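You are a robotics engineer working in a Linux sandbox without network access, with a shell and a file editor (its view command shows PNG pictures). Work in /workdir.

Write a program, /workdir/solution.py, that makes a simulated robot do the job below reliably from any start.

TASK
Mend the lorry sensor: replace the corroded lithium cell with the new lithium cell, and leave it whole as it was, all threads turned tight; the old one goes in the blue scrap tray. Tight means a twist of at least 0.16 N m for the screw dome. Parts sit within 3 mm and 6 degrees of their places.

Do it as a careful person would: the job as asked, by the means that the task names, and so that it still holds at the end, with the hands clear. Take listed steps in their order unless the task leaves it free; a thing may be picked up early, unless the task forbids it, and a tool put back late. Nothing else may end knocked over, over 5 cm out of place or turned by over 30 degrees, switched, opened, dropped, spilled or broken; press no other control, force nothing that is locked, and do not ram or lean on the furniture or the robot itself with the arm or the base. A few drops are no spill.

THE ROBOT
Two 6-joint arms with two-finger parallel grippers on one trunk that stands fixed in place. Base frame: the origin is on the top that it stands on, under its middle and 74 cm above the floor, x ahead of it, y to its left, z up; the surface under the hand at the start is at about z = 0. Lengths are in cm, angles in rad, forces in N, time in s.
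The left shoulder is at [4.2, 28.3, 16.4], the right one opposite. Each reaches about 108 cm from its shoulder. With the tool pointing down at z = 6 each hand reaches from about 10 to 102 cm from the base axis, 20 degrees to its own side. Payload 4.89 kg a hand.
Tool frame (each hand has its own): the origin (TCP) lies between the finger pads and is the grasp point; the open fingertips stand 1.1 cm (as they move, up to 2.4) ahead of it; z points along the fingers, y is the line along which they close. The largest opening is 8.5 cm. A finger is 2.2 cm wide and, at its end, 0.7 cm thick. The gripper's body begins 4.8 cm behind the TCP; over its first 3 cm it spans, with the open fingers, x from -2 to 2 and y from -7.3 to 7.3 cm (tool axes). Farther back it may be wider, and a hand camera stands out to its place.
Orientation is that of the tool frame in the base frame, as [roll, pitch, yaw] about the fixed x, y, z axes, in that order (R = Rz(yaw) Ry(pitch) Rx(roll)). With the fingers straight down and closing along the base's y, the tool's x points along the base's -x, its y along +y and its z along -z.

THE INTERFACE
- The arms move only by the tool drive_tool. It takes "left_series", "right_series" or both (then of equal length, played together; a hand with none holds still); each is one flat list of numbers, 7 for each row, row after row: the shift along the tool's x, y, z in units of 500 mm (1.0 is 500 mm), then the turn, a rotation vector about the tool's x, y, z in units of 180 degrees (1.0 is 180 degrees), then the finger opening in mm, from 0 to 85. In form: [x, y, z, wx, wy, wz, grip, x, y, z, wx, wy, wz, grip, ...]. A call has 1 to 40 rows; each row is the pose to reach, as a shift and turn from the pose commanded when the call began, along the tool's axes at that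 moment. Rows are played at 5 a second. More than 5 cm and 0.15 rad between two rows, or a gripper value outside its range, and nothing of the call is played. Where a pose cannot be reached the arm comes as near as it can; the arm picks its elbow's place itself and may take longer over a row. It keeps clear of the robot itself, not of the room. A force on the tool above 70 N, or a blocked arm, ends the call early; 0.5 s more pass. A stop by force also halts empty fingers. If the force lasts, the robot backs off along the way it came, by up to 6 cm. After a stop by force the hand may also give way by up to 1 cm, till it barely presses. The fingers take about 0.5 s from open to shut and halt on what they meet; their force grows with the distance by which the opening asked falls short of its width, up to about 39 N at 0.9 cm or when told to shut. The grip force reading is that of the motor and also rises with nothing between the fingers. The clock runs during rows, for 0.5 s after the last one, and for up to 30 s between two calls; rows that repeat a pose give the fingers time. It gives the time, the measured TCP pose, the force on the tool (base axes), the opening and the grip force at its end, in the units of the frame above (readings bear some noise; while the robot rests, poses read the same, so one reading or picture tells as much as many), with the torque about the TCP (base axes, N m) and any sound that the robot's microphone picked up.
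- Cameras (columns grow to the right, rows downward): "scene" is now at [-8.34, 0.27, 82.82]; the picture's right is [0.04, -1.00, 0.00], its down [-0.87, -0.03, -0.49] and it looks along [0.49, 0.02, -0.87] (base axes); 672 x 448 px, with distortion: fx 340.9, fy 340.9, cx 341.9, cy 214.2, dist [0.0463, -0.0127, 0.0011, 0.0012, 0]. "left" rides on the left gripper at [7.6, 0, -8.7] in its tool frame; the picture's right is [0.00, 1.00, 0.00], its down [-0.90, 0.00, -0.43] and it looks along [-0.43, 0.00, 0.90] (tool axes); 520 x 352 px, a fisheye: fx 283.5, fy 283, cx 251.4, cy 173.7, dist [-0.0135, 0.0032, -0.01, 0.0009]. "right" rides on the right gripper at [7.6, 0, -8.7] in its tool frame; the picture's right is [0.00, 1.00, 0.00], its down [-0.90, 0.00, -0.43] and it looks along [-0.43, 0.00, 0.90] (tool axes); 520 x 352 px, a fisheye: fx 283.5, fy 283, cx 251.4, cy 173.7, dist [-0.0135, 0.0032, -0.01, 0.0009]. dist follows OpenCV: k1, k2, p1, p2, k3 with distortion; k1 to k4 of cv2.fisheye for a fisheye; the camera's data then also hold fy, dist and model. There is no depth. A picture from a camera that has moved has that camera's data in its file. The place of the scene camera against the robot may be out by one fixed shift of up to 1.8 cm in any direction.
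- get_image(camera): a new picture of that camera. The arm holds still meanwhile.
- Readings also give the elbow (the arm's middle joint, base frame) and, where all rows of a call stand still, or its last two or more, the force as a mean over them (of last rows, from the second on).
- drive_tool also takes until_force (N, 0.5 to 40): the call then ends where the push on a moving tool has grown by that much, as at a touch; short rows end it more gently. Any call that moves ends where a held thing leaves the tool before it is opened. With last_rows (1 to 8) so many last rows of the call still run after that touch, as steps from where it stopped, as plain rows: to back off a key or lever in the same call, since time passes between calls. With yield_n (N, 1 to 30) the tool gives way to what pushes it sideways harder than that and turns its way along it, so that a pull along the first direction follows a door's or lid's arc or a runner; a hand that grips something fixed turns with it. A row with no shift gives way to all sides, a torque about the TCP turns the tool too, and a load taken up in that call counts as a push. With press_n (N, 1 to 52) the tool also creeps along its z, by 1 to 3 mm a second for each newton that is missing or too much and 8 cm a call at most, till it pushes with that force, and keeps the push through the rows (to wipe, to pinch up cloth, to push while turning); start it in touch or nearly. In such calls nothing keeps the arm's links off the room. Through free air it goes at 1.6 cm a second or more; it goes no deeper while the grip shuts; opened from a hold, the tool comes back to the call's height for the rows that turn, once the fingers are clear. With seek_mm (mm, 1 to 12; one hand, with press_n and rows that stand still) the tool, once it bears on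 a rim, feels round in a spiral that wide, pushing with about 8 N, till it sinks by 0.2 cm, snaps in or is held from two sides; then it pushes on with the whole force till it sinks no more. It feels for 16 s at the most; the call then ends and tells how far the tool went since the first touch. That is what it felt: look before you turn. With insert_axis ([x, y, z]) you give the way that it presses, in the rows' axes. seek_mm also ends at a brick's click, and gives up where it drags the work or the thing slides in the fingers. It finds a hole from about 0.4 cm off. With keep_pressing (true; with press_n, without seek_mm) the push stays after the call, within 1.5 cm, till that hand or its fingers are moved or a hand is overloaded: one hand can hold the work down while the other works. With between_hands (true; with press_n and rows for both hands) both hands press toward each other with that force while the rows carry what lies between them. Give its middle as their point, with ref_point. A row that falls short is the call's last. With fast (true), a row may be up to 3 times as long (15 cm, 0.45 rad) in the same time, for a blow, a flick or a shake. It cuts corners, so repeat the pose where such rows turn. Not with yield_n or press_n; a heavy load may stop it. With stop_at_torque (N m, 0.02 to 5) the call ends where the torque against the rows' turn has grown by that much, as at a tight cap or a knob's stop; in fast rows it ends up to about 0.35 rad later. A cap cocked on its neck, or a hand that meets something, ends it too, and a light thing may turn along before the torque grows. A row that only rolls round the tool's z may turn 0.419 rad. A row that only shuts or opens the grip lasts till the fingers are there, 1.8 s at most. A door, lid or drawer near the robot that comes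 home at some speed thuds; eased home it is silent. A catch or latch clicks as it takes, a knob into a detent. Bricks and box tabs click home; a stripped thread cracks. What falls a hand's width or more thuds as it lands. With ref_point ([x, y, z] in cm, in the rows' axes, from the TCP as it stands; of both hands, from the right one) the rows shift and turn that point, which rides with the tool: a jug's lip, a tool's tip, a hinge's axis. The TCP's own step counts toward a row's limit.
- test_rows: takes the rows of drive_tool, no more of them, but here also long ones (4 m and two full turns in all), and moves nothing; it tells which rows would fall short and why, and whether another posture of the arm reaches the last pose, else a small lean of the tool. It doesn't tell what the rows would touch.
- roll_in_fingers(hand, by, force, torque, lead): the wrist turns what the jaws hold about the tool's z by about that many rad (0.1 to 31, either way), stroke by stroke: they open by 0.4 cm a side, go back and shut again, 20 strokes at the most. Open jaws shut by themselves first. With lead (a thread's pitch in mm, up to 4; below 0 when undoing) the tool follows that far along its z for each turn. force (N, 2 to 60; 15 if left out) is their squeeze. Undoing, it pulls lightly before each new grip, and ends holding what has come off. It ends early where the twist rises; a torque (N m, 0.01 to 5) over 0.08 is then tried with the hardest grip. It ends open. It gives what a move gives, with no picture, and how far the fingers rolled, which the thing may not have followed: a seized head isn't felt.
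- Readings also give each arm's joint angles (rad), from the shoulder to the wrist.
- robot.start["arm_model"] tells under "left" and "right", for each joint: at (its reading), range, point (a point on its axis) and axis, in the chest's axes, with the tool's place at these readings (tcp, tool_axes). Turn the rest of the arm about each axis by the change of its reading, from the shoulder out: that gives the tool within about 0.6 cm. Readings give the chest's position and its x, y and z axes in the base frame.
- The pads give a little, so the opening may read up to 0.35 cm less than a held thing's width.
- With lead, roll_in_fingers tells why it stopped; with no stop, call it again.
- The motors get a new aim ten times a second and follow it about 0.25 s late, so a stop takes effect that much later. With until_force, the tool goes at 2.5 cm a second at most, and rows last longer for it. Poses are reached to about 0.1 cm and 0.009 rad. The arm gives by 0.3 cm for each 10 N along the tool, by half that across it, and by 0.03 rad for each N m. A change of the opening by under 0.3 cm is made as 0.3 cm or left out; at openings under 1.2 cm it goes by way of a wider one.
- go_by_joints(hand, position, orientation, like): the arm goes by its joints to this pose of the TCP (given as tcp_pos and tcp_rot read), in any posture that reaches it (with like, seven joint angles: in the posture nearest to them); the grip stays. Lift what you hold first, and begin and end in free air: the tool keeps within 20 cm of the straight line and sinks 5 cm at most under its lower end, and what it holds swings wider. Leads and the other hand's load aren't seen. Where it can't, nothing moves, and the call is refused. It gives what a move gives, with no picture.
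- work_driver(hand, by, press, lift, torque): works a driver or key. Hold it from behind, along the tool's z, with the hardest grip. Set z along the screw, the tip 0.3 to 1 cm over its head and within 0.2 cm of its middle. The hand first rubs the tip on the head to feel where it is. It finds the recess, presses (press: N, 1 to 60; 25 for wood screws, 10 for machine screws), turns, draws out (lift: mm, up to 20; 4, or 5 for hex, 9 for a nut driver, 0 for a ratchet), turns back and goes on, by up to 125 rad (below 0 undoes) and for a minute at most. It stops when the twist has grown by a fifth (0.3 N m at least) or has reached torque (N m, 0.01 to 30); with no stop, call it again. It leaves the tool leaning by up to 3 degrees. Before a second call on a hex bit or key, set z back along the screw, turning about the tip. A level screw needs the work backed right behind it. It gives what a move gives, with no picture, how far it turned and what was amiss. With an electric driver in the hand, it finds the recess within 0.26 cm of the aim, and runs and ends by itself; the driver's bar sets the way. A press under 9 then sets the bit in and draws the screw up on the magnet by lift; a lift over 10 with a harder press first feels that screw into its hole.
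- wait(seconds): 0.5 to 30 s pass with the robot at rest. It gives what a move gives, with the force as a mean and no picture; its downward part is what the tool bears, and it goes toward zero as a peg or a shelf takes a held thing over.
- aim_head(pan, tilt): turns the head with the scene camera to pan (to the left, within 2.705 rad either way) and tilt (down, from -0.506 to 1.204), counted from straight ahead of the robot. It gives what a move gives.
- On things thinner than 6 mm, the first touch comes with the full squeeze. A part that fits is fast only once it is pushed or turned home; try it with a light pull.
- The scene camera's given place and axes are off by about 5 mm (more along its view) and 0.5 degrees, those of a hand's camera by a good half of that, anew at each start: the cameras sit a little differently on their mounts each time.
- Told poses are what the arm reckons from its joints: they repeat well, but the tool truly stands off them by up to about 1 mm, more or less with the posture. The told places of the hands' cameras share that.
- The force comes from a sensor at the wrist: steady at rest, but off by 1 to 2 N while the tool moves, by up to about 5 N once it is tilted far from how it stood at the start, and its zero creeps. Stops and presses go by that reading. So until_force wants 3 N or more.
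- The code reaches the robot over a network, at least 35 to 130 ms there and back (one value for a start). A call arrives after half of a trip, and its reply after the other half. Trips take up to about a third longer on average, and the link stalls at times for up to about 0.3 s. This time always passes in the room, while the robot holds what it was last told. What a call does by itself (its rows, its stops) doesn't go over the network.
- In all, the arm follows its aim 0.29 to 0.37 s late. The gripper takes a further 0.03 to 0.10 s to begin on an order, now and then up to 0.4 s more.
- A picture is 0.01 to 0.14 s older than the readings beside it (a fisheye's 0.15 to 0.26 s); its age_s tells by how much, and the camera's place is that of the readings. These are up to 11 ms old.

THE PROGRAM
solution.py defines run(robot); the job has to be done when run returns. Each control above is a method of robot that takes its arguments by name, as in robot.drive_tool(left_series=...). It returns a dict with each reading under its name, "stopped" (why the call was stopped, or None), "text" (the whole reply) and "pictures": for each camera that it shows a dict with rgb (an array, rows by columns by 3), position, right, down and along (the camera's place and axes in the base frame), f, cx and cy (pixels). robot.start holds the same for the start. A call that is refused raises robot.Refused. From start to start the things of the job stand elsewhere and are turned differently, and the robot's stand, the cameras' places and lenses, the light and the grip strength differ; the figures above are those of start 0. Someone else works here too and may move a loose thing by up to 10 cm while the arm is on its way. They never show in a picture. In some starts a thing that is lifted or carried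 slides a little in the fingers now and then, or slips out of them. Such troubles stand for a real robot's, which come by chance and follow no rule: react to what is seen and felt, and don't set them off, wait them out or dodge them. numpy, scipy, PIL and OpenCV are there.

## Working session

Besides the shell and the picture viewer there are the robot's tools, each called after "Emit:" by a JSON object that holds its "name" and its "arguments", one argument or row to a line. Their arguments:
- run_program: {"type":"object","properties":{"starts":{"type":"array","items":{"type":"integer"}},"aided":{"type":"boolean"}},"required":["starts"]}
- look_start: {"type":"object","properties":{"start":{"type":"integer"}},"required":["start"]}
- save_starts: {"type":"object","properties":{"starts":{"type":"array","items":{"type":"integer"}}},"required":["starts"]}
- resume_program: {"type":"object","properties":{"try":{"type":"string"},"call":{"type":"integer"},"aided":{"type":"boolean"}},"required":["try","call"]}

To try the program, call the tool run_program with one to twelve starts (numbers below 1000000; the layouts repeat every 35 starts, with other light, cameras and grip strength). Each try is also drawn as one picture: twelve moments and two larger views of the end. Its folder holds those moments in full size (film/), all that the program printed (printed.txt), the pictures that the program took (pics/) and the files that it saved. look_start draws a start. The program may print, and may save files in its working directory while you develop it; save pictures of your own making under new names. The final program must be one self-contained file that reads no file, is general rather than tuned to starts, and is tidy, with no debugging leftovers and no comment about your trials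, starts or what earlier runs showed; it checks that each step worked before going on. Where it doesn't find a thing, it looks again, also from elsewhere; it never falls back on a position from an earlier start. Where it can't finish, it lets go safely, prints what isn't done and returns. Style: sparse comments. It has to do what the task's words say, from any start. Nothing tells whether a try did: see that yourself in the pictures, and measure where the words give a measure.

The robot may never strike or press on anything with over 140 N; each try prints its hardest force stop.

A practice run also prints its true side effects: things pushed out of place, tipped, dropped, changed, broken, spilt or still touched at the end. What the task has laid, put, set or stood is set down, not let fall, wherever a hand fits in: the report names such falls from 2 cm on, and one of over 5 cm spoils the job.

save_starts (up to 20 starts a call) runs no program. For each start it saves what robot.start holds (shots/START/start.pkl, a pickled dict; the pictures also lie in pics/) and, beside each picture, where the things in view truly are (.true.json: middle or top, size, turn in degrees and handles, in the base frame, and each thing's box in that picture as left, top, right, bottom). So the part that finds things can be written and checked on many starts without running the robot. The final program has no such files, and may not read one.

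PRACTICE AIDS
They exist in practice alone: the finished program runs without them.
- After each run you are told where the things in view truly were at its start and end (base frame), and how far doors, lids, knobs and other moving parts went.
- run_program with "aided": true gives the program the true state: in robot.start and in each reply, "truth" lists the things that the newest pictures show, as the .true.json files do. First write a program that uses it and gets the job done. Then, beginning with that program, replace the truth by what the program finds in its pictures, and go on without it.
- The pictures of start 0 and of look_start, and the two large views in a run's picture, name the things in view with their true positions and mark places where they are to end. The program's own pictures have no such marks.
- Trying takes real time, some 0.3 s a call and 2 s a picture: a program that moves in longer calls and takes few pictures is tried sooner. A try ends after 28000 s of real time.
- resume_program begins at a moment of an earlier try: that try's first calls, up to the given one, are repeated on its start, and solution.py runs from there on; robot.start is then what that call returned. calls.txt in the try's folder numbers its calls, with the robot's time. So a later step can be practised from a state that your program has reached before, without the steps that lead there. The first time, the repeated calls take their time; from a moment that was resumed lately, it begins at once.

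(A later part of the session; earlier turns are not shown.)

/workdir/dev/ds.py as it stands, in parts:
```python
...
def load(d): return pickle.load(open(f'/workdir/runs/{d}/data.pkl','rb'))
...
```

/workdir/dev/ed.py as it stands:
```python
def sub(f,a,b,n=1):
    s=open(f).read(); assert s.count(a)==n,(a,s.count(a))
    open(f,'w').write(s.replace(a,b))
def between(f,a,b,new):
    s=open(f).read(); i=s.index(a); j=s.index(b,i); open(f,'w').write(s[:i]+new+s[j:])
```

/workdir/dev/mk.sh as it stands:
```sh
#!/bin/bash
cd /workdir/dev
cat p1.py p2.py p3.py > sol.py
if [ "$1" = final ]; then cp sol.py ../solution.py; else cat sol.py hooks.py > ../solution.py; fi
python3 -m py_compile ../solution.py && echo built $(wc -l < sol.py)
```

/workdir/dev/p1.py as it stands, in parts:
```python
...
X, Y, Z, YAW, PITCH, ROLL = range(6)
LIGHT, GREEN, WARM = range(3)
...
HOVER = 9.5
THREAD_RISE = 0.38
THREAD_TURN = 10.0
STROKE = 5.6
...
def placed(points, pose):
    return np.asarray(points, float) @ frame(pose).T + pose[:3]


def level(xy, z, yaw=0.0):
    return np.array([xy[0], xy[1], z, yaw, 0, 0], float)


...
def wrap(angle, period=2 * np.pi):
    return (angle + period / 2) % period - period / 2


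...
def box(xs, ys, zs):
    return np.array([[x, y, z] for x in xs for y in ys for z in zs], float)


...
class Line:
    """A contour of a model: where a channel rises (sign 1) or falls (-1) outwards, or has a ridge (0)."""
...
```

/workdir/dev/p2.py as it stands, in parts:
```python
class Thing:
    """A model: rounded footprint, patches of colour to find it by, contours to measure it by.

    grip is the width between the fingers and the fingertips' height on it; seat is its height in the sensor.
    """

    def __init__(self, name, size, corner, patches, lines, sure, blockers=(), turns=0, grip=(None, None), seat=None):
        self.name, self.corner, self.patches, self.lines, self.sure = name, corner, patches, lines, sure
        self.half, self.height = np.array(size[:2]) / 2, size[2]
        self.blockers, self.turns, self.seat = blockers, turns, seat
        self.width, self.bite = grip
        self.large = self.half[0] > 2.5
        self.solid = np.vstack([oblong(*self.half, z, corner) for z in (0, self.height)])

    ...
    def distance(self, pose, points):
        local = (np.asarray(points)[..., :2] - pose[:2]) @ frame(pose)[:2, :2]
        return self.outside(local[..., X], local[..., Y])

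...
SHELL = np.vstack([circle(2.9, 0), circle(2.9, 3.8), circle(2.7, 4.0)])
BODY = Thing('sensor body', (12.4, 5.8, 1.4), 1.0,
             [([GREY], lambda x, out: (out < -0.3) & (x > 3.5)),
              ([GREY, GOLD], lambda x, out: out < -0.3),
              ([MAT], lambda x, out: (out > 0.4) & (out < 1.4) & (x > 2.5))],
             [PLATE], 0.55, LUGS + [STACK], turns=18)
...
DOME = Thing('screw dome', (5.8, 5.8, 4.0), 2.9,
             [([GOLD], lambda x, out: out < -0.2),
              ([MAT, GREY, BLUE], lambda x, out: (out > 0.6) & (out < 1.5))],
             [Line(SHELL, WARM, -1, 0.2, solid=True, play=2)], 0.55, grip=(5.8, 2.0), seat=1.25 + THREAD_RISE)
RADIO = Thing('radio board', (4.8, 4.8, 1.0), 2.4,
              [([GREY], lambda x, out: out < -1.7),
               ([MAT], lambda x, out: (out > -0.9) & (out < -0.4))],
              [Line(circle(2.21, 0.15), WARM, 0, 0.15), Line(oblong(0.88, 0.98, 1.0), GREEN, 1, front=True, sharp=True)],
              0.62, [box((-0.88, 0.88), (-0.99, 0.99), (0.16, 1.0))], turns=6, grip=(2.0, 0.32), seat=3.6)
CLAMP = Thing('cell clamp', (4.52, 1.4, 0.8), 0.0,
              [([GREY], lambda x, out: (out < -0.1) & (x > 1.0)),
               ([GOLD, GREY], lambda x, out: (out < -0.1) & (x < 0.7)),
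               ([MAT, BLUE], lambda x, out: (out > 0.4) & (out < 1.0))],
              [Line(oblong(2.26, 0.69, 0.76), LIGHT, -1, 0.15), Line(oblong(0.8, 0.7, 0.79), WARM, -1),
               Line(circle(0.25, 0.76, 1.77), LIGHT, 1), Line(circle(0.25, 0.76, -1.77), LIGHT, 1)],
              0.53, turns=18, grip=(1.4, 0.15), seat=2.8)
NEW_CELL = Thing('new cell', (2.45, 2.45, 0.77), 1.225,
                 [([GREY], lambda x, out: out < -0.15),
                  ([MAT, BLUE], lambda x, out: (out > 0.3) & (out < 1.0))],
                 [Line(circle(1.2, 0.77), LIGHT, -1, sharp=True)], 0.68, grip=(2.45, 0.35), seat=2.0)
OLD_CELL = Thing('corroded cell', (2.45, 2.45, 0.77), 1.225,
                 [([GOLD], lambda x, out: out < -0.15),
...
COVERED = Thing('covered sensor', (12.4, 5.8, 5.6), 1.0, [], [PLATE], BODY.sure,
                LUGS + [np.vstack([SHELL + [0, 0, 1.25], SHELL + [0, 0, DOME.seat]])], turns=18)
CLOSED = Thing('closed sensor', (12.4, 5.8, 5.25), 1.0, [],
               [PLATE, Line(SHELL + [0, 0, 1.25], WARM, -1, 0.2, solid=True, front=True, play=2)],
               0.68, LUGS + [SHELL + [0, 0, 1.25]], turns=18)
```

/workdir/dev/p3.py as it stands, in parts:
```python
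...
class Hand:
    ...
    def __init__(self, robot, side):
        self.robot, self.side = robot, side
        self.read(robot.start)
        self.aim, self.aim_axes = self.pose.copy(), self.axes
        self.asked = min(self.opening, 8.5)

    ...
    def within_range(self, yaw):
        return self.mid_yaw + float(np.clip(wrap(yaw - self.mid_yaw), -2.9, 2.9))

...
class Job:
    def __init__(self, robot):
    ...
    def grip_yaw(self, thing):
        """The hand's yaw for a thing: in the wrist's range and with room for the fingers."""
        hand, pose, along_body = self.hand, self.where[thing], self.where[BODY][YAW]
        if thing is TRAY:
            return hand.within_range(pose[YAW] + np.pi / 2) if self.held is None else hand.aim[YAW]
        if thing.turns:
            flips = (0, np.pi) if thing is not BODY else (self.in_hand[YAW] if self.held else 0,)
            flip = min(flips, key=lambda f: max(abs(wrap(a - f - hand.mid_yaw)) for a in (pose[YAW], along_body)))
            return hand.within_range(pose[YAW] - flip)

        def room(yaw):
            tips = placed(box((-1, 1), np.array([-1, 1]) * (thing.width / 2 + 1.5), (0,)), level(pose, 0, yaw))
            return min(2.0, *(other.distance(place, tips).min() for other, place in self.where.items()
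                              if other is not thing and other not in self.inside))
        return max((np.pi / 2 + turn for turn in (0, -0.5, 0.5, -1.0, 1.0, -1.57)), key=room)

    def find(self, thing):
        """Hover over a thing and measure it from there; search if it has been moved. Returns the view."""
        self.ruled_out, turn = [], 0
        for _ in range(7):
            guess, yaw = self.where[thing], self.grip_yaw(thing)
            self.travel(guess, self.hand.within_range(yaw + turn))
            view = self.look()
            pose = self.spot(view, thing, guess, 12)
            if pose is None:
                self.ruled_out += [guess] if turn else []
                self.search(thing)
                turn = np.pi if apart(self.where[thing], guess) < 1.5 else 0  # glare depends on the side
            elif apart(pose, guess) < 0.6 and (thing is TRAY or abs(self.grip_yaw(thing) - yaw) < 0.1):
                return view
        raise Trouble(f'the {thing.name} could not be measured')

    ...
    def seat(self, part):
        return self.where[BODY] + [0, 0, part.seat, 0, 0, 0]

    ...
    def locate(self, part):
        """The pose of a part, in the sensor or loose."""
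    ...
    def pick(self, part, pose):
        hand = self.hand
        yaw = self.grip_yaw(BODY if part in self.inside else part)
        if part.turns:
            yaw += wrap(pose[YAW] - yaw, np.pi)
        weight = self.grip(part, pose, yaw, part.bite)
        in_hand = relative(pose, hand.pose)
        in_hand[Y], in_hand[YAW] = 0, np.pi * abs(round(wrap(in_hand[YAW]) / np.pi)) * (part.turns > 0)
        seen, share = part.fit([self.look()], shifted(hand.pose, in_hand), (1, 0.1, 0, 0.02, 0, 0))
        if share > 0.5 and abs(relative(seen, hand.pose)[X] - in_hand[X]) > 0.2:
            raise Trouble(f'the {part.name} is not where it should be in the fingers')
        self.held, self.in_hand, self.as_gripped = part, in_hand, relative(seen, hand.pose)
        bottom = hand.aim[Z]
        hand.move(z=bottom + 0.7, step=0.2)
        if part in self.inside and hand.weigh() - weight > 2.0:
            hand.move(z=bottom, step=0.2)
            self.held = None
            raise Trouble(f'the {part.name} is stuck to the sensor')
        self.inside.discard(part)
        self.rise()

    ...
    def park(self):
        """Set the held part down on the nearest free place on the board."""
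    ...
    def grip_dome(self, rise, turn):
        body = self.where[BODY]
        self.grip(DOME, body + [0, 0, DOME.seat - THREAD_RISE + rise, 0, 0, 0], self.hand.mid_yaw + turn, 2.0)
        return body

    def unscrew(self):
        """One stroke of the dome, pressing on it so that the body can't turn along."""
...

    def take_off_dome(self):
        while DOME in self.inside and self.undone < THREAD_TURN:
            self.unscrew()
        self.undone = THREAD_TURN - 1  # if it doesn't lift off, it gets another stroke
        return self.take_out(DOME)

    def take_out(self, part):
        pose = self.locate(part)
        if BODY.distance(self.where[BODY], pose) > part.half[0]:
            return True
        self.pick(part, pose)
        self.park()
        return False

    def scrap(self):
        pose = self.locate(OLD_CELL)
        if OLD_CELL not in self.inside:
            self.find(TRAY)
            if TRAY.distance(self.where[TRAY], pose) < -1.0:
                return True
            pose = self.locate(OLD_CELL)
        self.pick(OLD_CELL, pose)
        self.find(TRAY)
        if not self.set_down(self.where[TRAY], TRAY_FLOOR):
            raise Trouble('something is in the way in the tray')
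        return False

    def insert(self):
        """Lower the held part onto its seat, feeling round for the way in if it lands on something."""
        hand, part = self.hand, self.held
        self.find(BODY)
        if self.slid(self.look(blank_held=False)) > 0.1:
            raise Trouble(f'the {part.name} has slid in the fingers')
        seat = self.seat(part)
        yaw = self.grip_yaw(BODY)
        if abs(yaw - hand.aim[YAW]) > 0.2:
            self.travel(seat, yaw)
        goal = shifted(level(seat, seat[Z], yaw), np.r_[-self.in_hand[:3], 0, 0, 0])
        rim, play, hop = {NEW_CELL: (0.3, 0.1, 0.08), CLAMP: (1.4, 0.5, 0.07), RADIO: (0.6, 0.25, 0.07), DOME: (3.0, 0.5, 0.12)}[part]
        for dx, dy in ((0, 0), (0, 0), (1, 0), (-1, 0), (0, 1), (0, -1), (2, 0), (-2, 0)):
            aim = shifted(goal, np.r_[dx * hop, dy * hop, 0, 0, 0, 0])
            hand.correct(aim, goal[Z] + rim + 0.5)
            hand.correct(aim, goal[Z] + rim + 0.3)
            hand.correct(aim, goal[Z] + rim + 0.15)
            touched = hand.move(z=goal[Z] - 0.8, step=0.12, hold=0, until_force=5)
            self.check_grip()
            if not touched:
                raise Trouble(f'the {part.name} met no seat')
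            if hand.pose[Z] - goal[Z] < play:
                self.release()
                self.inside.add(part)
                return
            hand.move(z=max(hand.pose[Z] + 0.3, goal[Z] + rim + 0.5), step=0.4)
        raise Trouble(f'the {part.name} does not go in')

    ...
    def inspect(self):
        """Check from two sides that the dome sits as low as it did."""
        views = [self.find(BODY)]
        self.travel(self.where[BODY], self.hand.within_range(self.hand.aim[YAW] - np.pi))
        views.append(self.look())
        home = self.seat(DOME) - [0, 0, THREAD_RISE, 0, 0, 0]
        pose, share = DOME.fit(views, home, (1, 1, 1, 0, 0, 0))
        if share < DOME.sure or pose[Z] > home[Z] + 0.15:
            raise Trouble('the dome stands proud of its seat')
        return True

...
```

```bash
cd /workdir/dev; cat ed.py; cat hooks.py; cat st.py; ls /workdir; ls /workdir/shots | head -50; cat /workdir/shots/0/pics/*scene*.true.json 2>/dev/null | head -80
```

```text
def sub(f,a,b,n=1):
    s=open(f).read(); assert s.count(a)==n,(a,s.count(a))
    open(f,'w').write(s.replace(a,b))
def between(f,a,b,new):
    s=open(f).read(); i=s.index(a); j=s.index(b,i); open(f,'w').write(s[:i]+new+s[j:])


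# ---- development hooks
import pickle as _pk, time as _time
_LOG = open('log.txt', 'w'); _DATA = []; _T = [0.0]; _DEPTH = [0]
np.set_printoptions(precision=2, suppress=True, linewidth=220)
def _log(*a): print('%6.1f' % _T[0], ' ' * _DEPTH[0], *a, file=_LOG, flush=True)
def _s(v):
    if isinstance(v, Thing): return v.name
    if isinstance(v, View): return 'view%d' % getattr(v, 'n', -1)
    if isinstance(v, (list, tuple, set)): return '[' + ','.join(_s(x) for x in v) + ']'
    if isinstance(v, np.ndarray): return str(v[:4]) if v.ndim == 1 else 'arr'
    if isinstance(v, float): return '%.2f' % v
    return getattr(v, '__name__', str(v))
def _wrap(cls, name, quiet=False):
    f = getattr(cls, name)
    def g(self, *a, **k):
        if not quiet: _log('>', name, *map(_s, a))
        _DEPTH[0] += 1
        try: r = f(self, *a, **k)
        except Trouble as e:
            if not getattr(e, 'seen', 0): _log('!! TROUBLE', e, self.hand.pose[:4] if hasattr(self, 'hand') else '', _TXT[0][:300] if 'short' in str(e) else ''); e.seen = 1; _TR.append(str(e)[:110]); _TR.count(_TR[-1]) < 3 and print('t=%.0f' % _T[0], 'TROUBLE', _TR[-1])
            raise
        finally: _DEPTH[0] -= 1
        if quiet: _log('=', name, *map(_s, a), '->', _s(r))
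        return r
    g.__name__ = name
    setattr(cls, name, g)
for _n in 'survey search locate calibrate pick park set_down recover unscrew take_out scrap insert put_in tighten inspect release'.split(): _wrap(Job, _n)
for _n in 'spot slid grip'.split(): _wrap(Job, _n, True)
_wrap(Hand, 'weigh', True); _wrap(Job, 'find', True)
_look = Job.look
def _look2(self, *a, **k):
    v = _look(self, *a, **k); v.n = len(_DATA)
    _DATA.append(dict(pic=v.pic, told=v.told, mount=self.mount.copy(), pose=(self.hand.pose[:3].copy(), self.hand.axes), op=self.hand.opening, t=_T[0], truth=_TRUTH[0],
                      held=self.held and self.held.name, in_hand=self.in_hand, where={t.name: p.copy() for t, p in self.where.items()}))
    return v
Job.look = _look2
_fit = Thing.fit
def _fit2(self, views, start, *a, **k):
    r = _fit(self, views, start, *a, **k)
    import sys
    if sys._getframe(1).f_code.co_name not in ('spot', '<genexpr>'): _log('  fit', self.name, _s(views), _s(start), '->', _s(r[0]), '%.2f' % r[1])
    elif r[1] > 0.4: _SP.append('%.2f' % r[1])
    return r
_SP = []
Thing.fit = _fit2
_spot = Job.spot
def _spot2(self, *a):
    _SP.clear(); r = _spot(self, *a); _log('    shares', *_SP); return r
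Job.spot = _spot2
_TR = []; _TRUTH = [None]; _TXT = ['']
class _Proxy:
    def __init__(s, r): s._r = r; s.n = 0
    def __getattr__(s, name):
        f = getattr(s._r, name)
        if name in ('start', 'Refused'): return f
        def g(**k):
            r = f(**k); s.n += 1; _TXT[0] = r['text']; _T[0] = r.get('t', _T[0])
            if 'truth' in r:
                t = r['truth']; _TRUTH[0] = {x['name']: x for x in (t['things'] if isinstance(t, dict) else t)}
            feel = {a: b for a, b in k.items() if 'series' not in a and a != 'camera'}
            sound = [x for x in r['text'].split('\n') if 'sound' in x.lower() or 'hear' in x.lower()]
            if name == 'drive_tool' and (feel or r['stopped'] or sound or k.get('right_series', [1])[-1] == 0):
                _log('   #%d' % s.n, feel or '', r['right_tcp_pos'], 'y%.2f' % (r['right_joint angles'][0] - r['right_joint angles'][6]), 'F', r['right_wrist_force'], 'M', r['right_moment'][2], 'op', r['right_opening'], (r['stopped'] or '')[:150].replace('the force on the tool changed by as much as was asked; the commanded pose now lies on the row', 'TOUCH')[:70 if 'asked' not in (r['stopped'] or '') else 45], sound or '')
            if sound: print('t=%.0f' % _T[0], sound)
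            return r
        return g
_run = run
def run(robot):
    try: _run(_Proxy(robot))
    except Exception as e:
        import traceback; print('CRASH', repr(e)[:100], [(x.name, x.lineno) for x in traceback.extract_tb(e.__traceback__)][-2:])
    finally:
        print('t=%.0f' % _T[0], 'pics', len(_DATA)); _pk.dump(_DATA, open('data.pkl', 'wb'))
import glob,sys,re
for p in sys.argv[1:]:
  for r in sorted(glob.glob(f'/workdir/runs/{p}*/log.txt')):
    L=open(r).read().split('\n')
    i=[k for k,l in enumerate(L) if "{'press_n': 15}" in l]
    tw=[]
    if i:
        for l in L[i[-1]+1:]:
            m=re.search(r'#\d+ .*F \[.*, (.*)\] M (\S+)',l)
            if not m: break
            tw.append(m[2])
    ins=[];cur=None
    for l in L:
        if '> insert' in l: cur=0
        elif cur is not None and "until_force': 5" in l and 'TOUCH' in l: cur+=1
        elif cur is not None and ('> release' in l or 'TROUBLE' in l): ins.append(cur); cur=None
    w=[float(l.split()[-1]) for l in L if '= weigh' in l]
    dw=[float(b.split()[-1])-float(a.split()[-1]) for a,b in zip(L,L[1:]) if 0]
    W=[];last=None
    for l in L:
        if '= grip' in l: last=float(l.split()[-1])
        elif '= weigh' in l and last is not None and prev.count('#') and 'until' not in prev: W.append(round(float(l.split()[-1])-last,1)); last=None
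        prev=l
    z=[l for l in L if 'fit screw dome' in l and ',' in l.split('[')[1]]
    print(r.split('/')[-2][-8:],'ins',ins,'dW',W,'twist',' '.join(tw),'domez',z[-1].split('->')[1].split()[-3] if z else '')
__pycache__
dev
pics
runs
shots
solution.py
start0
0
1
10
11
12
13
14
15
16
17
18
19
2
20
21
22
23
24
25
26
27
28
29
3
30
31
32
33
34
4
5
6
7
8
9
{"time_s": 0.0, "things": [{"name": "lorry sensor body", "centre": [26.9, -1.4, 3.2], "size": [12.4, 5.8, 4.2], "yaw": -105.0, "tilt": 0, "foot_top_z": [1.1, 5.3], "box": [325, 232, 375, 266]}, {"name": "new lithium cell", "centre": [37.9, -7.0, 2.3], "size": [2.4, 2.4, 0.8], "yaw": -90.0, "tilt": 0, "foot_top_z": [1.9, 2.7], "box": [367, 207, 376, 216]}, {"name": "screw dome", "centre": [26.9, -1.4, 4.4], "size": [5.8, 5.8, 4.1], "yaw": -105.0, "tilt": 0, "foot_top_z": [2.3, 6.4], "box": [339, 231, 363, 258]}, {"name": "blue scrap tray", "top": [29.8, -18.0, 1.5], "size": [9.0, 7.0], "yaw": -90.0}, {"name": "lorry sensor leaflet", "centre": [59.9, 4.7, 13.3], "size": [42.0, 19.3, 26.5], "yaw": -90.0, "tilt": 0, "foot_top_z": [0.0, 26.5], "box": [247, 63, 417, 179]}, {"name": "green parts board", "centre": [31.9, 8.0, 1.0], "size": [80.0, 33.0, 1.9], "yaw": -90.0, "tilt": 0, "foot_top_z": [0.0, 1.9], "box": [161, 175, 474, 300]}, {"name": "scrap tray", "centre": [29.8, -18.0, 2.3], "size": [10.0, 8.0, 2.4], "yaw": -90.0, "tilt": 0, "foot_top_z": [1.1, 3.5], "box": [394, 223, 436, 256]}]}
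```

```bash
cd /workdir/dev; cp p2.py p2.bak; cp p3.py p3.bak; python3 - <<'E'
from ed import *
sub('p2.py','''    grip is the width between the fingers and the fingertips' height on it; seat is its height in the sensor.
''','''    grip is the width between the fingers and the fingertips' height on it; seat is its height in the sensor;
    entry is how far over its seat it may catch, how far over it counts as home, and the step to feel round by.
''')
sub('p2.py','''    def __init__(self, name, size, corner, patches, lines, sure, blockers=(), turns=0, grip=(None, None), seat=None):
''','''    def __init__(self, name, size, corner, patches, lines, sure, blockers=(), turns=0,
                 grip=(None, None), seat=None, entry=None):
''')
sub('p2.py','self.blockers, self.turns, self.seat = blockers, turns, seat','self.blockers, self.turns, self.seat, self.entry = blockers, turns, seat, entry')
sub('p2.py','''play=2)], 0.55, grip=(5.8, 2.0), seat=1.25 + THREAD_RISE)''','''play=2)], 0.55,
             grip=(5.8, 2.0), seat=DOME_HOME + THREAD_RISE, entry=(3.0, 0.5, 0.12))''')
sub('p2.py','''(0.16, 1.0))], turns=6, grip=(2.0, 0.32), seat=3.6)''','''(0.16, 1.0))], turns=6,
              grip=(2.0, 0.32), seat=3.6, entry=(0.6, 0.25, 0.07))''')
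sub('p2.py','''grip=(1.4, 0.15), seat=2.8)''','''grip=(1.4, 0.15), seat=2.8, entry=(1.4, 0.5, 0.07))''')
sub('p2.py','''sharp=True)], 0.68, grip=(2.45, 0.35), seat=2.0)''','''sharp=True)], 0.68,
                 grip=(2.45, 0.35), seat=2.0, entry=(0.3, 0.1, 0.08))''')
sub('p2.py','''np.vstack([SHELL + [0, 0, 1.25], SHELL''','''np.vstack([SHELL + [0, 0, DOME_HOME], SHELL''')
sub('p2.py','''Line(SHELL + [0, 0, 1.25], WARM''','''Line(SHELL + [0, 0, DOME_HOME], WARM''')
sub('p2.py','''LUGS + [SHELL + [0, 0, 1.25]]''','''LUGS + [SHELL + [0, 0, DOME_HOME]]''')
sub('p1.py','THREAD_RISE = 0.38\n','DOME_HOME = 1.25\nTHREAD_RISE = 0.38\n')
sub('p3.py','''{NEW_CELL: (0.3, 0.1, 0.08), CLAMP: (1.4, 0.5, 0.07), RADIO: (0.6, 0.25, 0.07), DOME: (3.0, 0.5, 0.12)}[part]''','part.entry')
sub('p3.py','[0, 0, DOME.seat - THREAD_RISE + rise, 0, 0, 0]','[0, 0, DOME_HOME + rise, 0, 0, 0]')
sub('p3.py','home = self.seat(DOME) - [0, 0, THREAD_RISE, 0, 0, 0]','home = self.where[BODY] + [0, 0, DOME_HOME, 0, 0, 0]')
E
./mk.sh final; python3 -m pyflakes ../solution.py 2>/dev/null; awk '{ if (length($0)>125) print FILENAME": "FNR": "length($0) }' ../solution.py
```

```text
built 939
../solution.py: 210: 127
../solution.py: 406: 126
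```

Emit:
{"name": "run_program", "arguments": {
  "starts": [300]
}}

```text
start 300: the program ran to its end; ended at 436 s after 294 calls; force stops 0; side effects: none; picture: runs/024_start300/film.png
truly, at the start (base frame, cm): lorry sensor body middle [26.8, 0.6, 3.2], turned -119.0 degrees; new lithium cell middle [37.9, -8.2, 2.3], turned -90.0 degrees; screw dome middle [26.8, 0.6, 4.4], turned -119.0 degrees; blue scrap tray top [30.0, -19.2, 1.5], turned -90.0 degrees; lorry sensor leaflet middle [59.8, 4.0, 13.3], turned -90.0 degrees; scrap tray middle [30.0, -19.2, 2.3], turned -90.0 degrees; green parts board middle [31.8, 6.8, 1.0], turned -90.0 degrees
truly, at the end (base frame, cm): lorry sensor body middle [26.7, 0.7, 3.2], turned -118.0 degrees; new lithium cell middle [26.6, 0.7, 3.5], turned -117.0 degrees; screw dome middle [26.7, 0.7, 4.4], turned -79.0 degrees; corroded lithium cell middle [30.0, -19.2, 1.9], turned -119.0 degrees; blue scrap tray top [30.0, -19.2, 1.5], turned -90.0 degrees; scrap tray middle [30.0, -19.2, 2.3], turned -90.0 degrees; green parts board middle [31.8, 6.8, 1.0], turned -90.0 degrees; lorry sensor leaflet middle [59.8, 4.0, 13.3], turned -90.0 degrees
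The sensor is mended and the corroded cell is in the tray.
```

```bash
cd /workdir/runs; ls | tail -50; ls 024_start300; cat 024_start300/printed.txt; ls 024_start300/film; tail -30 024_start300/calls.txt | cut -c1-200
```

```text
017_start109
017_start110
017_start111
018_start109
019_start109
020_start112
020_start113
020_start114
020_start116
020_start117
020_start118
020_start119
020_start120
020_start121
020_start122
020_start123
020_start124
021_start125
021_start126
021_start127
021_start128
021_start129
021_start130
021_start131
021_start132
021_start133
021_start134
021_start144
021_start150
022_start200
022_start201
022_start202
022_start203
022_start204
022_start205
022_start206
022_start207
022_start208
022_start209
022_start210
022_start211
023_start200
023_start201
023_start202
023_start204
023_start205
023_start206
023_start208
023_start209
024_start300
calls.txt
film
film.png
pics
printed.txt
solution.py
The sensor is mended and the corroded cell is in the tray.
00_0s.png
01_24s.png
02_47s.png
03_70s.png
04_96s.png
05_124s.png
06_153s.png
07_193s.png
08_242s.png
09_287s.png
10_361s.png
11_436s.png
265 388.8 s drive_tool
266 393.8 s drive_tool
267 396.3 s drive_tool
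268 397.7 s drive_tool
269 398.8 s drive_tool
270 399.8 s drive_tool
271 400.9 s drive_tool
272 401.9 s drive_tool
273 402.9 s drive_tool
274 404.0 s drive_tool
275 405.0 s drive_tool
276 406.1 s drive_tool
277 407.1 s drive_tool
278 408.1 s drive_tool
279 410.0 s drive_tool
280 411.2 s drive_tool
281 412.3 s drive_tool
282 415.3 s drive_tool
283 415.4 s get_image
284 420.8 s drive_tool
285 422.0 s drive_tool
286 422.1 s get_image
287 427.3 s drive_tool
288 429.2 s drive_tool
289 429.2 s get_image
290 430.5 s drive_tool
291 430.6 s get_image
292 434.1 s drive_tool
293 434.1 s get_image
294 435.9 s drive_tool
```

View /workdir/runs/024_start300/film.png

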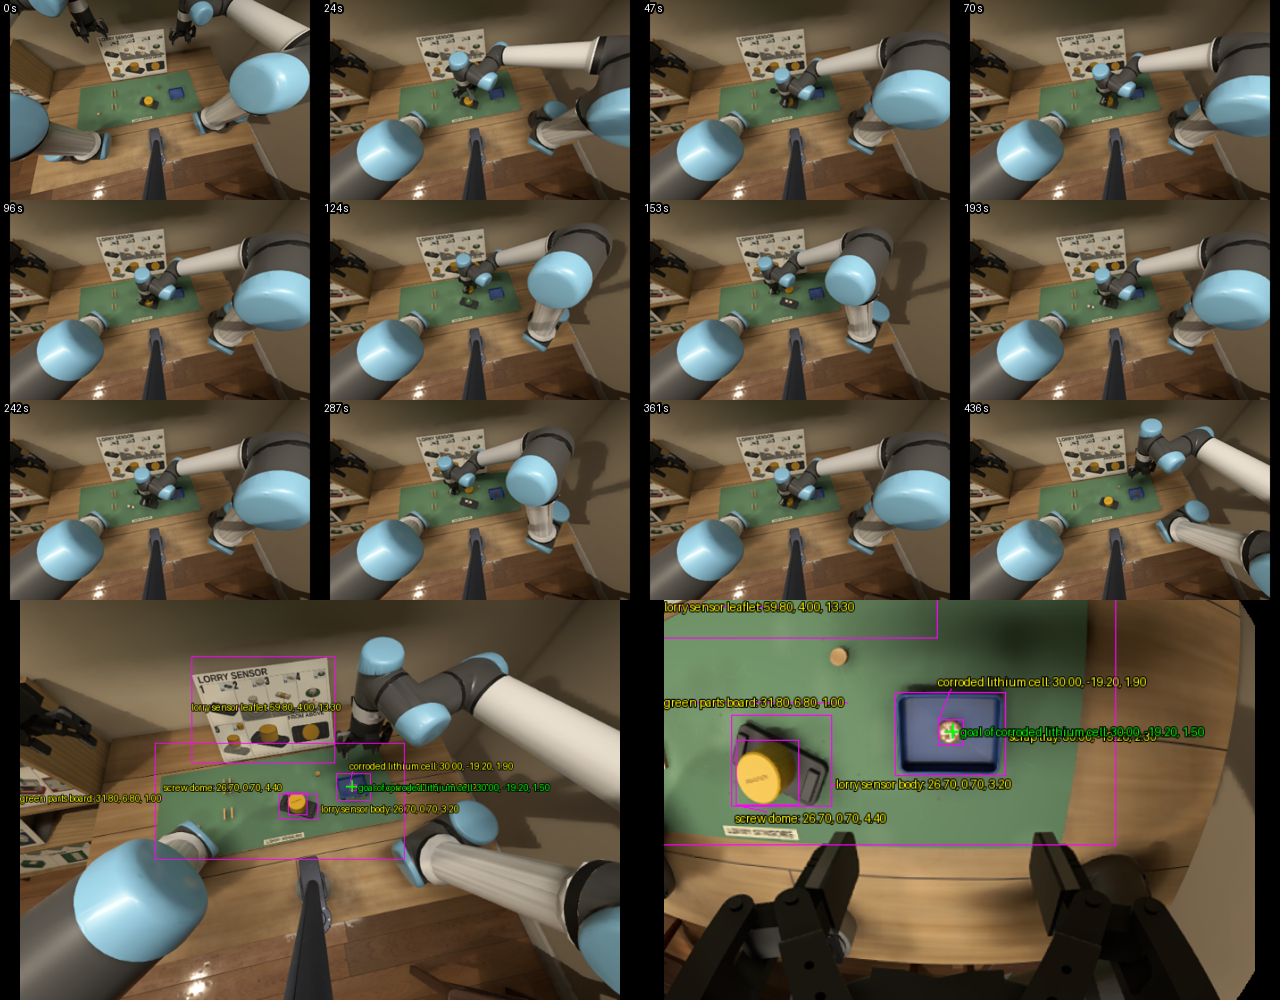

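```bash
cd /workdir/runs; python3 - <<'E'
import pickle,glob
for r in sorted(glob.glob('022*/data.pkl'))[:12]:
    D=pickle.load(open(r,'rb'))
    out=[];last=None
    for d in D:
        t=d['truth']
        if not t or 'screw dome' not in t or 'lorry sensor body' not in t: continue
        a,b=t['screw dome'],t['lorry sensor body']
        s=(round((a['yaw']-b['yaw']+180)%360-180), a['foot_top_z'][0])
        if last is None or abs(s[0]-last[0])>2 or s[1]!=last[1]: out.append('%d@%.1f'%s)
        last=s
    print(r[:12],' '.join(out))
E
```

```text
022_start200 
022_start201 
022_start202 
022_start203 
022_start204 
022_start205 
022_start206 
022_start207 
022_start208 
022_start209 
022_start210 
022_start211 
```

```bash
cd /workdir/runs; python3 - <<'E'
import pickle,glob
for r in sorted(glob.glob('0*/data.pkl')):
    try: D=pickle.load(open(r,'rb'))
    except Exception as e: continue
    out=[];last=None
    for d in D:
        t=d.get('truth') if isinstance(d,dict) else None
        if not t or 'screw dome' not in t or 'lorry sensor body' not in t: continue
        a,b=t['screw dome'],t['lorry sensor body']
        s=(round((a['yaw']-b['yaw']+180)%360-180), a['foot_top_z'][0])
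        if last is None or abs(s[0]-last[0])>2 or s[1]!=last[1]: out.append('%d@%.1f'%s)
        last=s
    if out: print(r[:12],' '.join(out))
E
cat /workdir/dev/inject.py
```

```text
011_start0/d 0@2.3
012_start0/d 0@2.3 -51@2.5 -102@2.5 -101@6.0 153@6.1 153@1.1 153@6.5 -102@6.5 -102@6.1 -102@2.6 -40@2.4 79@2.3
014_start1/d 0@2.3 -51@2.5 -102@2.6 -101@5.9 154@5.9 154@1.1 155@6.6 -101@6.6 -101@6.1 -101@2.6 -38@2.4 79@2.3
014_start2/d 0@2.3 -51@2.5 -102@2.5 -102@6.0 154@6.0 154@1.1 154@6.5 -102@6.5 -102@6.0 -102@2.6 -39@2.4 78@2.3
014_start3/d 0@2.3 -50@2.5 -103@2.5 -103@6.1 152@6.0 152@1.1 152@6.5 -103@6.5 -103@6.0 -103@2.6 -41@2.4 80@2.3 76@2.3
014_start4/d 0@2.3 -50@2.5 -103@2.5 -102@5.9 158@6.1 158@1.1 158@6.5 -97@6.4 -97@5.9 -97@2.8 -35@2.4 84@2.3
014_start5/d 0@2.3 -64@2.5 -114@2.5 -114@6.0 142@6.0 142@1.1 142@6.5 -113@6.5 -113@6.0 -113@2.6 -50@2.4 69@2.3 66@2.3
014_start6/d 0@2.3 -51@2.5 -103@2.5 -103@6.0 153@5.9 153@1.1 153@6.5 -102@6.5 -102@6.0 -102@2.6 -40@2.4 81@2.3 77@2.3
014_start7/d 0@2.3 -50@2.5 -102@2.5 -102@6.0 154@6.0 154@1.1 154@6.5 -102@6.5 -102@5.9 -102@2.6 -40@2.4 81@2.3 78@2.3
014_start8/d 0@2.3 -51@2.5 -104@2.5 -104@6.0 152@6.0 152@1.1 151@6.4 -104@6.4 -104@6.0 -104@2.6 -42@2.4 79@2.3 76@2.3
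023_start200 0@2.3 -40@2.5 -81@2.6 -81@6.1 -81@1.1 -126@6.2 -126@2.6 -88@2.4 53@2.3
023_start201 0@2.3 -40@2.5 -80@2.6 -80@6.1 -80@1.1 -146@6.3 -146@2.6 -106@2.4 34@2.3
023_start202 0@2.3 -39@2.5 -79@2.6 -79@6.1 -79@1.1 -20@6.1 -20@2.6 20@2.4 159@2.3
023_start204 0@2.3 -40@2.5 -79@2.6 -79@6.2 -79@1.1 -131@6.2 -132@2.6 -92@2.4 48@2.3
023_start205 0@2.3 -39@2.5 -80@2.6 -80@0.8 -78@5.2 -78@1.1 -85@6.2 -85@2.6 -45@2.4 94@2.3
023_start206 0@2.3 -40@2.5 -79@2.6 -79@6.2 -79@1.1 -14@6.2 -14@2.6 25@2.4 165@2.3
023_start208 0@2.3 -39@2.5 -78@2.6 -78@6.2 -78@1.1 -125@6.2 -126@2.6 -86@2.4 54@2.3
023_start209 0@2.3 -39@2.5 -79@2.6 -79@5.6 -79@1.1 -86@1.1 -92@6.2 -93@2.6 -54@2.4 86@2.3

# ---- fault injection (practice only): let a carried part fall
_JOB = [None]; _PLAN = {}
_init = Job.__init__
def _init2(self, robot):
    _init(self, robot); _JOB[0] = self
    rng = np.random.default_rng(int(robot.start['pictures']['scene']['rgb'].sum()))
    opts = OPTS
    part, nth = opts[rng.integers(len(opts))]
    _PLAN.update(part=part, nth=nth, f=float(rng.choice(FRACS)), picks=0, done=False)
    print('INJECT', part.name, 'pick', nth, 'at', _PLAN['f'])
Job.__init__ = _init2
_pick = Job.pick
def _pick2(self, part, pose):
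    _pick(self, part, pose)
    if part is _PLAN['part']: _PLAN['picks'] += 1
Job.pick = _pick2
_mv = Hand.move
def _mv2(self, xy=None, z=None, yaw=None, opening=None, **k):
    job = _JOB[0]
    if job and not _PLAN['done'] and job.held is _PLAN['part'] and _PLAN['picks'] == _PLAN['nth'] and xy is not None:
        _PLAN['done'] = True; f = _PLAN['f']
        _mv(self, self.aim[:2] + f * (np.asarray(xy[:2]) - self.aim[:2]), z, None if yaw is None else self.aim[YAW] + f * (yaw - self.aim[YAW]), **k)
        d = np.asarray(xy[:2]) - self.aim[:2]; d *= min(1, 4 / (np.linalg.norm(d) + 1e-6)) * (f > 0)
        _mv(self, self.aim[:2] + d, opening=job.held.width + 0.4, step=2.0, hold=1); _mv(self, opening=0, hold=3)
        _log('DROPPED at', self.pose[:4], 'body', job.where[BODY][:4])
        raise Trouble('slipped (injected)')
    return _mv(self, xy, z, yaw, opening, **k)
Hand.move = _mv2
```

```bash
cd /workdir/dev; cp p1.py p1.bak2; cp p2.py p2.bak2; cp p3.py p3.bak2; python3 - <<'E'
from ed import *
sub('p1.py','THREAD_TURN = 10.0','THREAD_TURN = 9.46')
between('p3.py','''        if thing.turns:
            flips =''','''    def find(self''','''        first = np.pi / 2
        if thing.turns or thing is DOME:
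            flips = (0, np.pi) if thing is not BODY else (self.in_hand[YAW] if self.held else 0,)
            flip = min(flips, key=lambda f: max(abs(wrap(a - f - hand.mid_yaw)) for a in (pose[YAW], along_body)))
            first = hand.within_range(pose[YAW] - flip)
        if thing.turns:
            return first

        def room(yaw):
            tips = placed(box((-1, 1), np.array([-1, 1]) * (thing.width / 2 + 1.5), (0,)), level(pose, 0, yaw))
            return min(2.0, *(other.distance(place, tips).min() for other, place in self.where.items()
                              if other is not thing and other not in self.inside))
        return max((hand.within_range(first + turn) for turn in (0, -0.5, 0.5, -1.0, 1.0, -1.57)), key=room)

''')
sub('p3.py','''        in_hand[Y], in_hand[YAW] = 0, np.pi * abs(round(wrap(in_hand[YAW]) / np.pi)) * (part.turns > 0)
''','''        in_hand[Y] = 0
        if part is not DOME:
            in_hand[YAW] = np.pi * abs(round(wrap(in_hand[YAW]) / np.pi)) * (part.turns > 0)
''')
between('p3.py','''    def take_off_dome(self):''','''    def scrap(self)''','''    def take_off_dome(self):
        """The dome's turn past the thread's end is carried along, so that it ends facing as it did."""
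        while DOME in self.inside:
            self.unscrew()
            if self.undone > THREAD_TURN:
                break
        return self.take_out(DOME, self.undone - THREAD_TURN if DOME in self.inside else 0.0)

    def take_out(self, part, turn=0.0):
        pose = self.locate(part)
        if BODY.distance(self.where[BODY], pose) > part.half[0]:
            return True
        self.pick(part, pose + [0, 0, 0, turn, 0, 0])
        self.park()
        return False

''')
E
./mk.sh
```

```text
built 946
```

Emit:
{"name": "run_program", "arguments": {
  "starts": [200,201,202,203],
  "aided": true
}}

```text
start 200: the program ran to its end; ended at 452 s after 300 calls; force stops 0; side effects: none; picture: runs/025_start200/film.png
truly, at the start (base frame, cm): lorry sensor body middle [29.8, 17.0, 3.2], turned -137.0 degrees; new lithium cell middle [39.0, -6.0, 2.3], turned -90.0 degrees; screw dome middle [29.8, 17.0, 4.4], turned -137.0 degrees; blue scrap tray top [31.0, -17.0, 1.5], turned -90.0 degrees; lorry sensor leaflet middle [59.8, 9.0, 13.3], turned -90.0 degrees; scrap tray middle [31.0, -17.0, 2.3], turned -90.0 degrees; green parts board middle [33.0, 9.0, 1.0], turned -90.0 degrees
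truly, at the end (base frame, cm): lorry sensor body middle [29.9, 17.0, 3.2], turned -134.0 degrees; new lithium cell middle [29.9, 17.0, 3.5], turned -134.0 degrees; screw dome middle [29.9, 17.0, 4.4], turned -134.0 degrees; corroded lithium cell middle [31.2, -17.0, 1.9], turned -137.0 degrees; blue scrap tray top [31.0, -17.0, 1.5], turned -90.0 degrees; scrap tray middle [31.0, -17.0, 2.3], turned -90.0 degrees; green parts board middle [33.0, 9.0, 1.0], turned -90.0 degrees; lorry sensor leaflet middle [59.8, 9.0, 13.3], turned -90.0 degrees
The sensor is mended and the corroded cell is in the tray.
t=452 pics 63

start 201: the program ran to its end; ended at 455 s after 289 calls; force stops 0; side effects: none; picture: runs/025_start201/film.png
truly, at the start (base frame, cm): lorry sensor body middle [36.8, 20.7, 3.2], turned -127.0 degrees; new lithium cell middle [39.0, -1.0, 2.3], turned -90.0 degrees; screw dome middle [36.8, 20.7, 4.4], turned -127.0 degrees; blue scrap tray top [31.0, -12.0, 1.5], turned -90.0 degrees; lorry sensor leaflet middle [59.8, 14.0, 13.3], turned -90.0 degrees; scrap tray middle [31.0, -12.0, 2.3], turned -90.0 degrees; green parts board middle [33.0, 14.0, 1.0], turned -90.0 degrees
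truly, at the end (base frame, cm): lorry sensor body middle [36.7, 20.7, 3.2], turned -124.0 degrees; new lithium cell middle [36.7, 20.6, 3.5], turned -124.0 degrees; screw dome middle [36.7, 20.7, 4.4], turned -123.0 degrees; corroded lithium cell middle [30.9, -12.0, 1.9], turned -134.0 degrees; blue scrap tray top [31.0, -12.0, 1.5], turned -90.0 degrees; scrap tray middle [31.0, -12.0, 2.3], turned -90.0 degrees; green parts board middle [33.0, 14.0, 1.0], turned -90.0 degrees; lorry sensor leaflet middle [59.8, 14.0, 13.3], turned -90.0 degrees
The sensor is mended and the corroded cell is in the tray.
t=455 pics 64

start 202: the program ran to its end; ended at 513 s after 335 calls; force stops 0; side effects: none; picture: runs/025_start202/film.png
truly, at the start (base frame, cm): lorry sensor body middle [42.5, 14.1, 3.2], turned -60.0 degrees; new lithium cell middle [39.0, -1.0, 2.3], turned -90.0 degrees; screw dome middle [42.5, 14.1, 4.4], turned -60.0 degrees; blue scrap tray top [29.3, -2.2, 1.5], turned -153.0 degrees; lorry sensor leaflet middle [59.8, 14.0, 13.3], turned -90.0 degrees; scrap tray middle [29.3, -2.2, 2.3], turned -153.0 degrees; green parts board middle [33.0, 14.0, 1.0], turned -90.0 degrees
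truly, at the end (base frame, cm): lorry sensor body middle [42.5, 14.3, 3.2], turned -58.0 degrees; new lithium cell middle [42.5, 14.3, 3.5], turned -1.0 degrees; screw dome middle [42.5, 14.3, 4.4], turned -58.0 degrees; corroded lithium cell middle [29.3, -2.2, 1.9], turned -60.0 degrees; blue scrap tray top [29.3, -2.2, 1.5], turned -153.0 degrees; scrap tray middle [29.3, -2.2, 2.3], turned -153.0 degrees; green parts board middle [33.0, 14.0, 1.0], turned -90.0 degrees; lorry sensor leaflet middle [59.8, 14.0, 13.3], turned -90.0 degrees
t=249 TROUBLE the new cell is not where it should be in the fingers
t=338 TROUBLE the radio board has slid in the fingers
The sensor is mended and the corroded cell is in the tray.
t=513 pics 72

start 203: the program ran to its end; ended at 476 s after 293 calls; force stops 0; side effects: none; picture: runs/025_start203/film.png
truly, at the start (base frame, cm): lorry sensor body middle [29.5, 19.5, 3.2], turned -53.0 degrees; new lithium cell middle [39.0, -1.0, 2.3], turned -90.0 degrees; screw dome middle [29.5, 19.5, 4.4], turned -53.0 degrees; blue scrap tray top [31.0, -12.0, 1.5], turned -90.0 degrees; lorry sensor leaflet middle [60.2, 12.2, 13.3], turned -90.0 degrees; scrap tray middle [31.0, -12.0, 2.3], turned -90.0 degrees; green parts board middle [33.0, 14.0, 1.0], turned -90.0 degrees
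truly, at the end (base frame, cm): lorry sensor body middle [29.4, 19.7, 3.2], turned -50.0 degrees; new lithium cell middle [29.4, 19.7, 3.5], turned -49.0 degrees; screw dome middle [29.4, 19.7, 4.4], turned -50.0 degrees; corroded lithium cell middle [30.9, -12.1, 1.9], turned -52.0 degrees; blue scrap tray top [31.0, -12.0, 1.5], turned -90.0 degrees; scrap tray middle [31.0, -12.0, 2.3], turned -90.0 degrees; green parts board middle [33.0, 14.0, 1.0], turned -90.0 degrees; lorry sensor leaflet middle [60.2, 12.2, 13.3], turned -90.0 degrees
The sensor is mended and the corroded cell is in the tray.
t=476 pics 64
```

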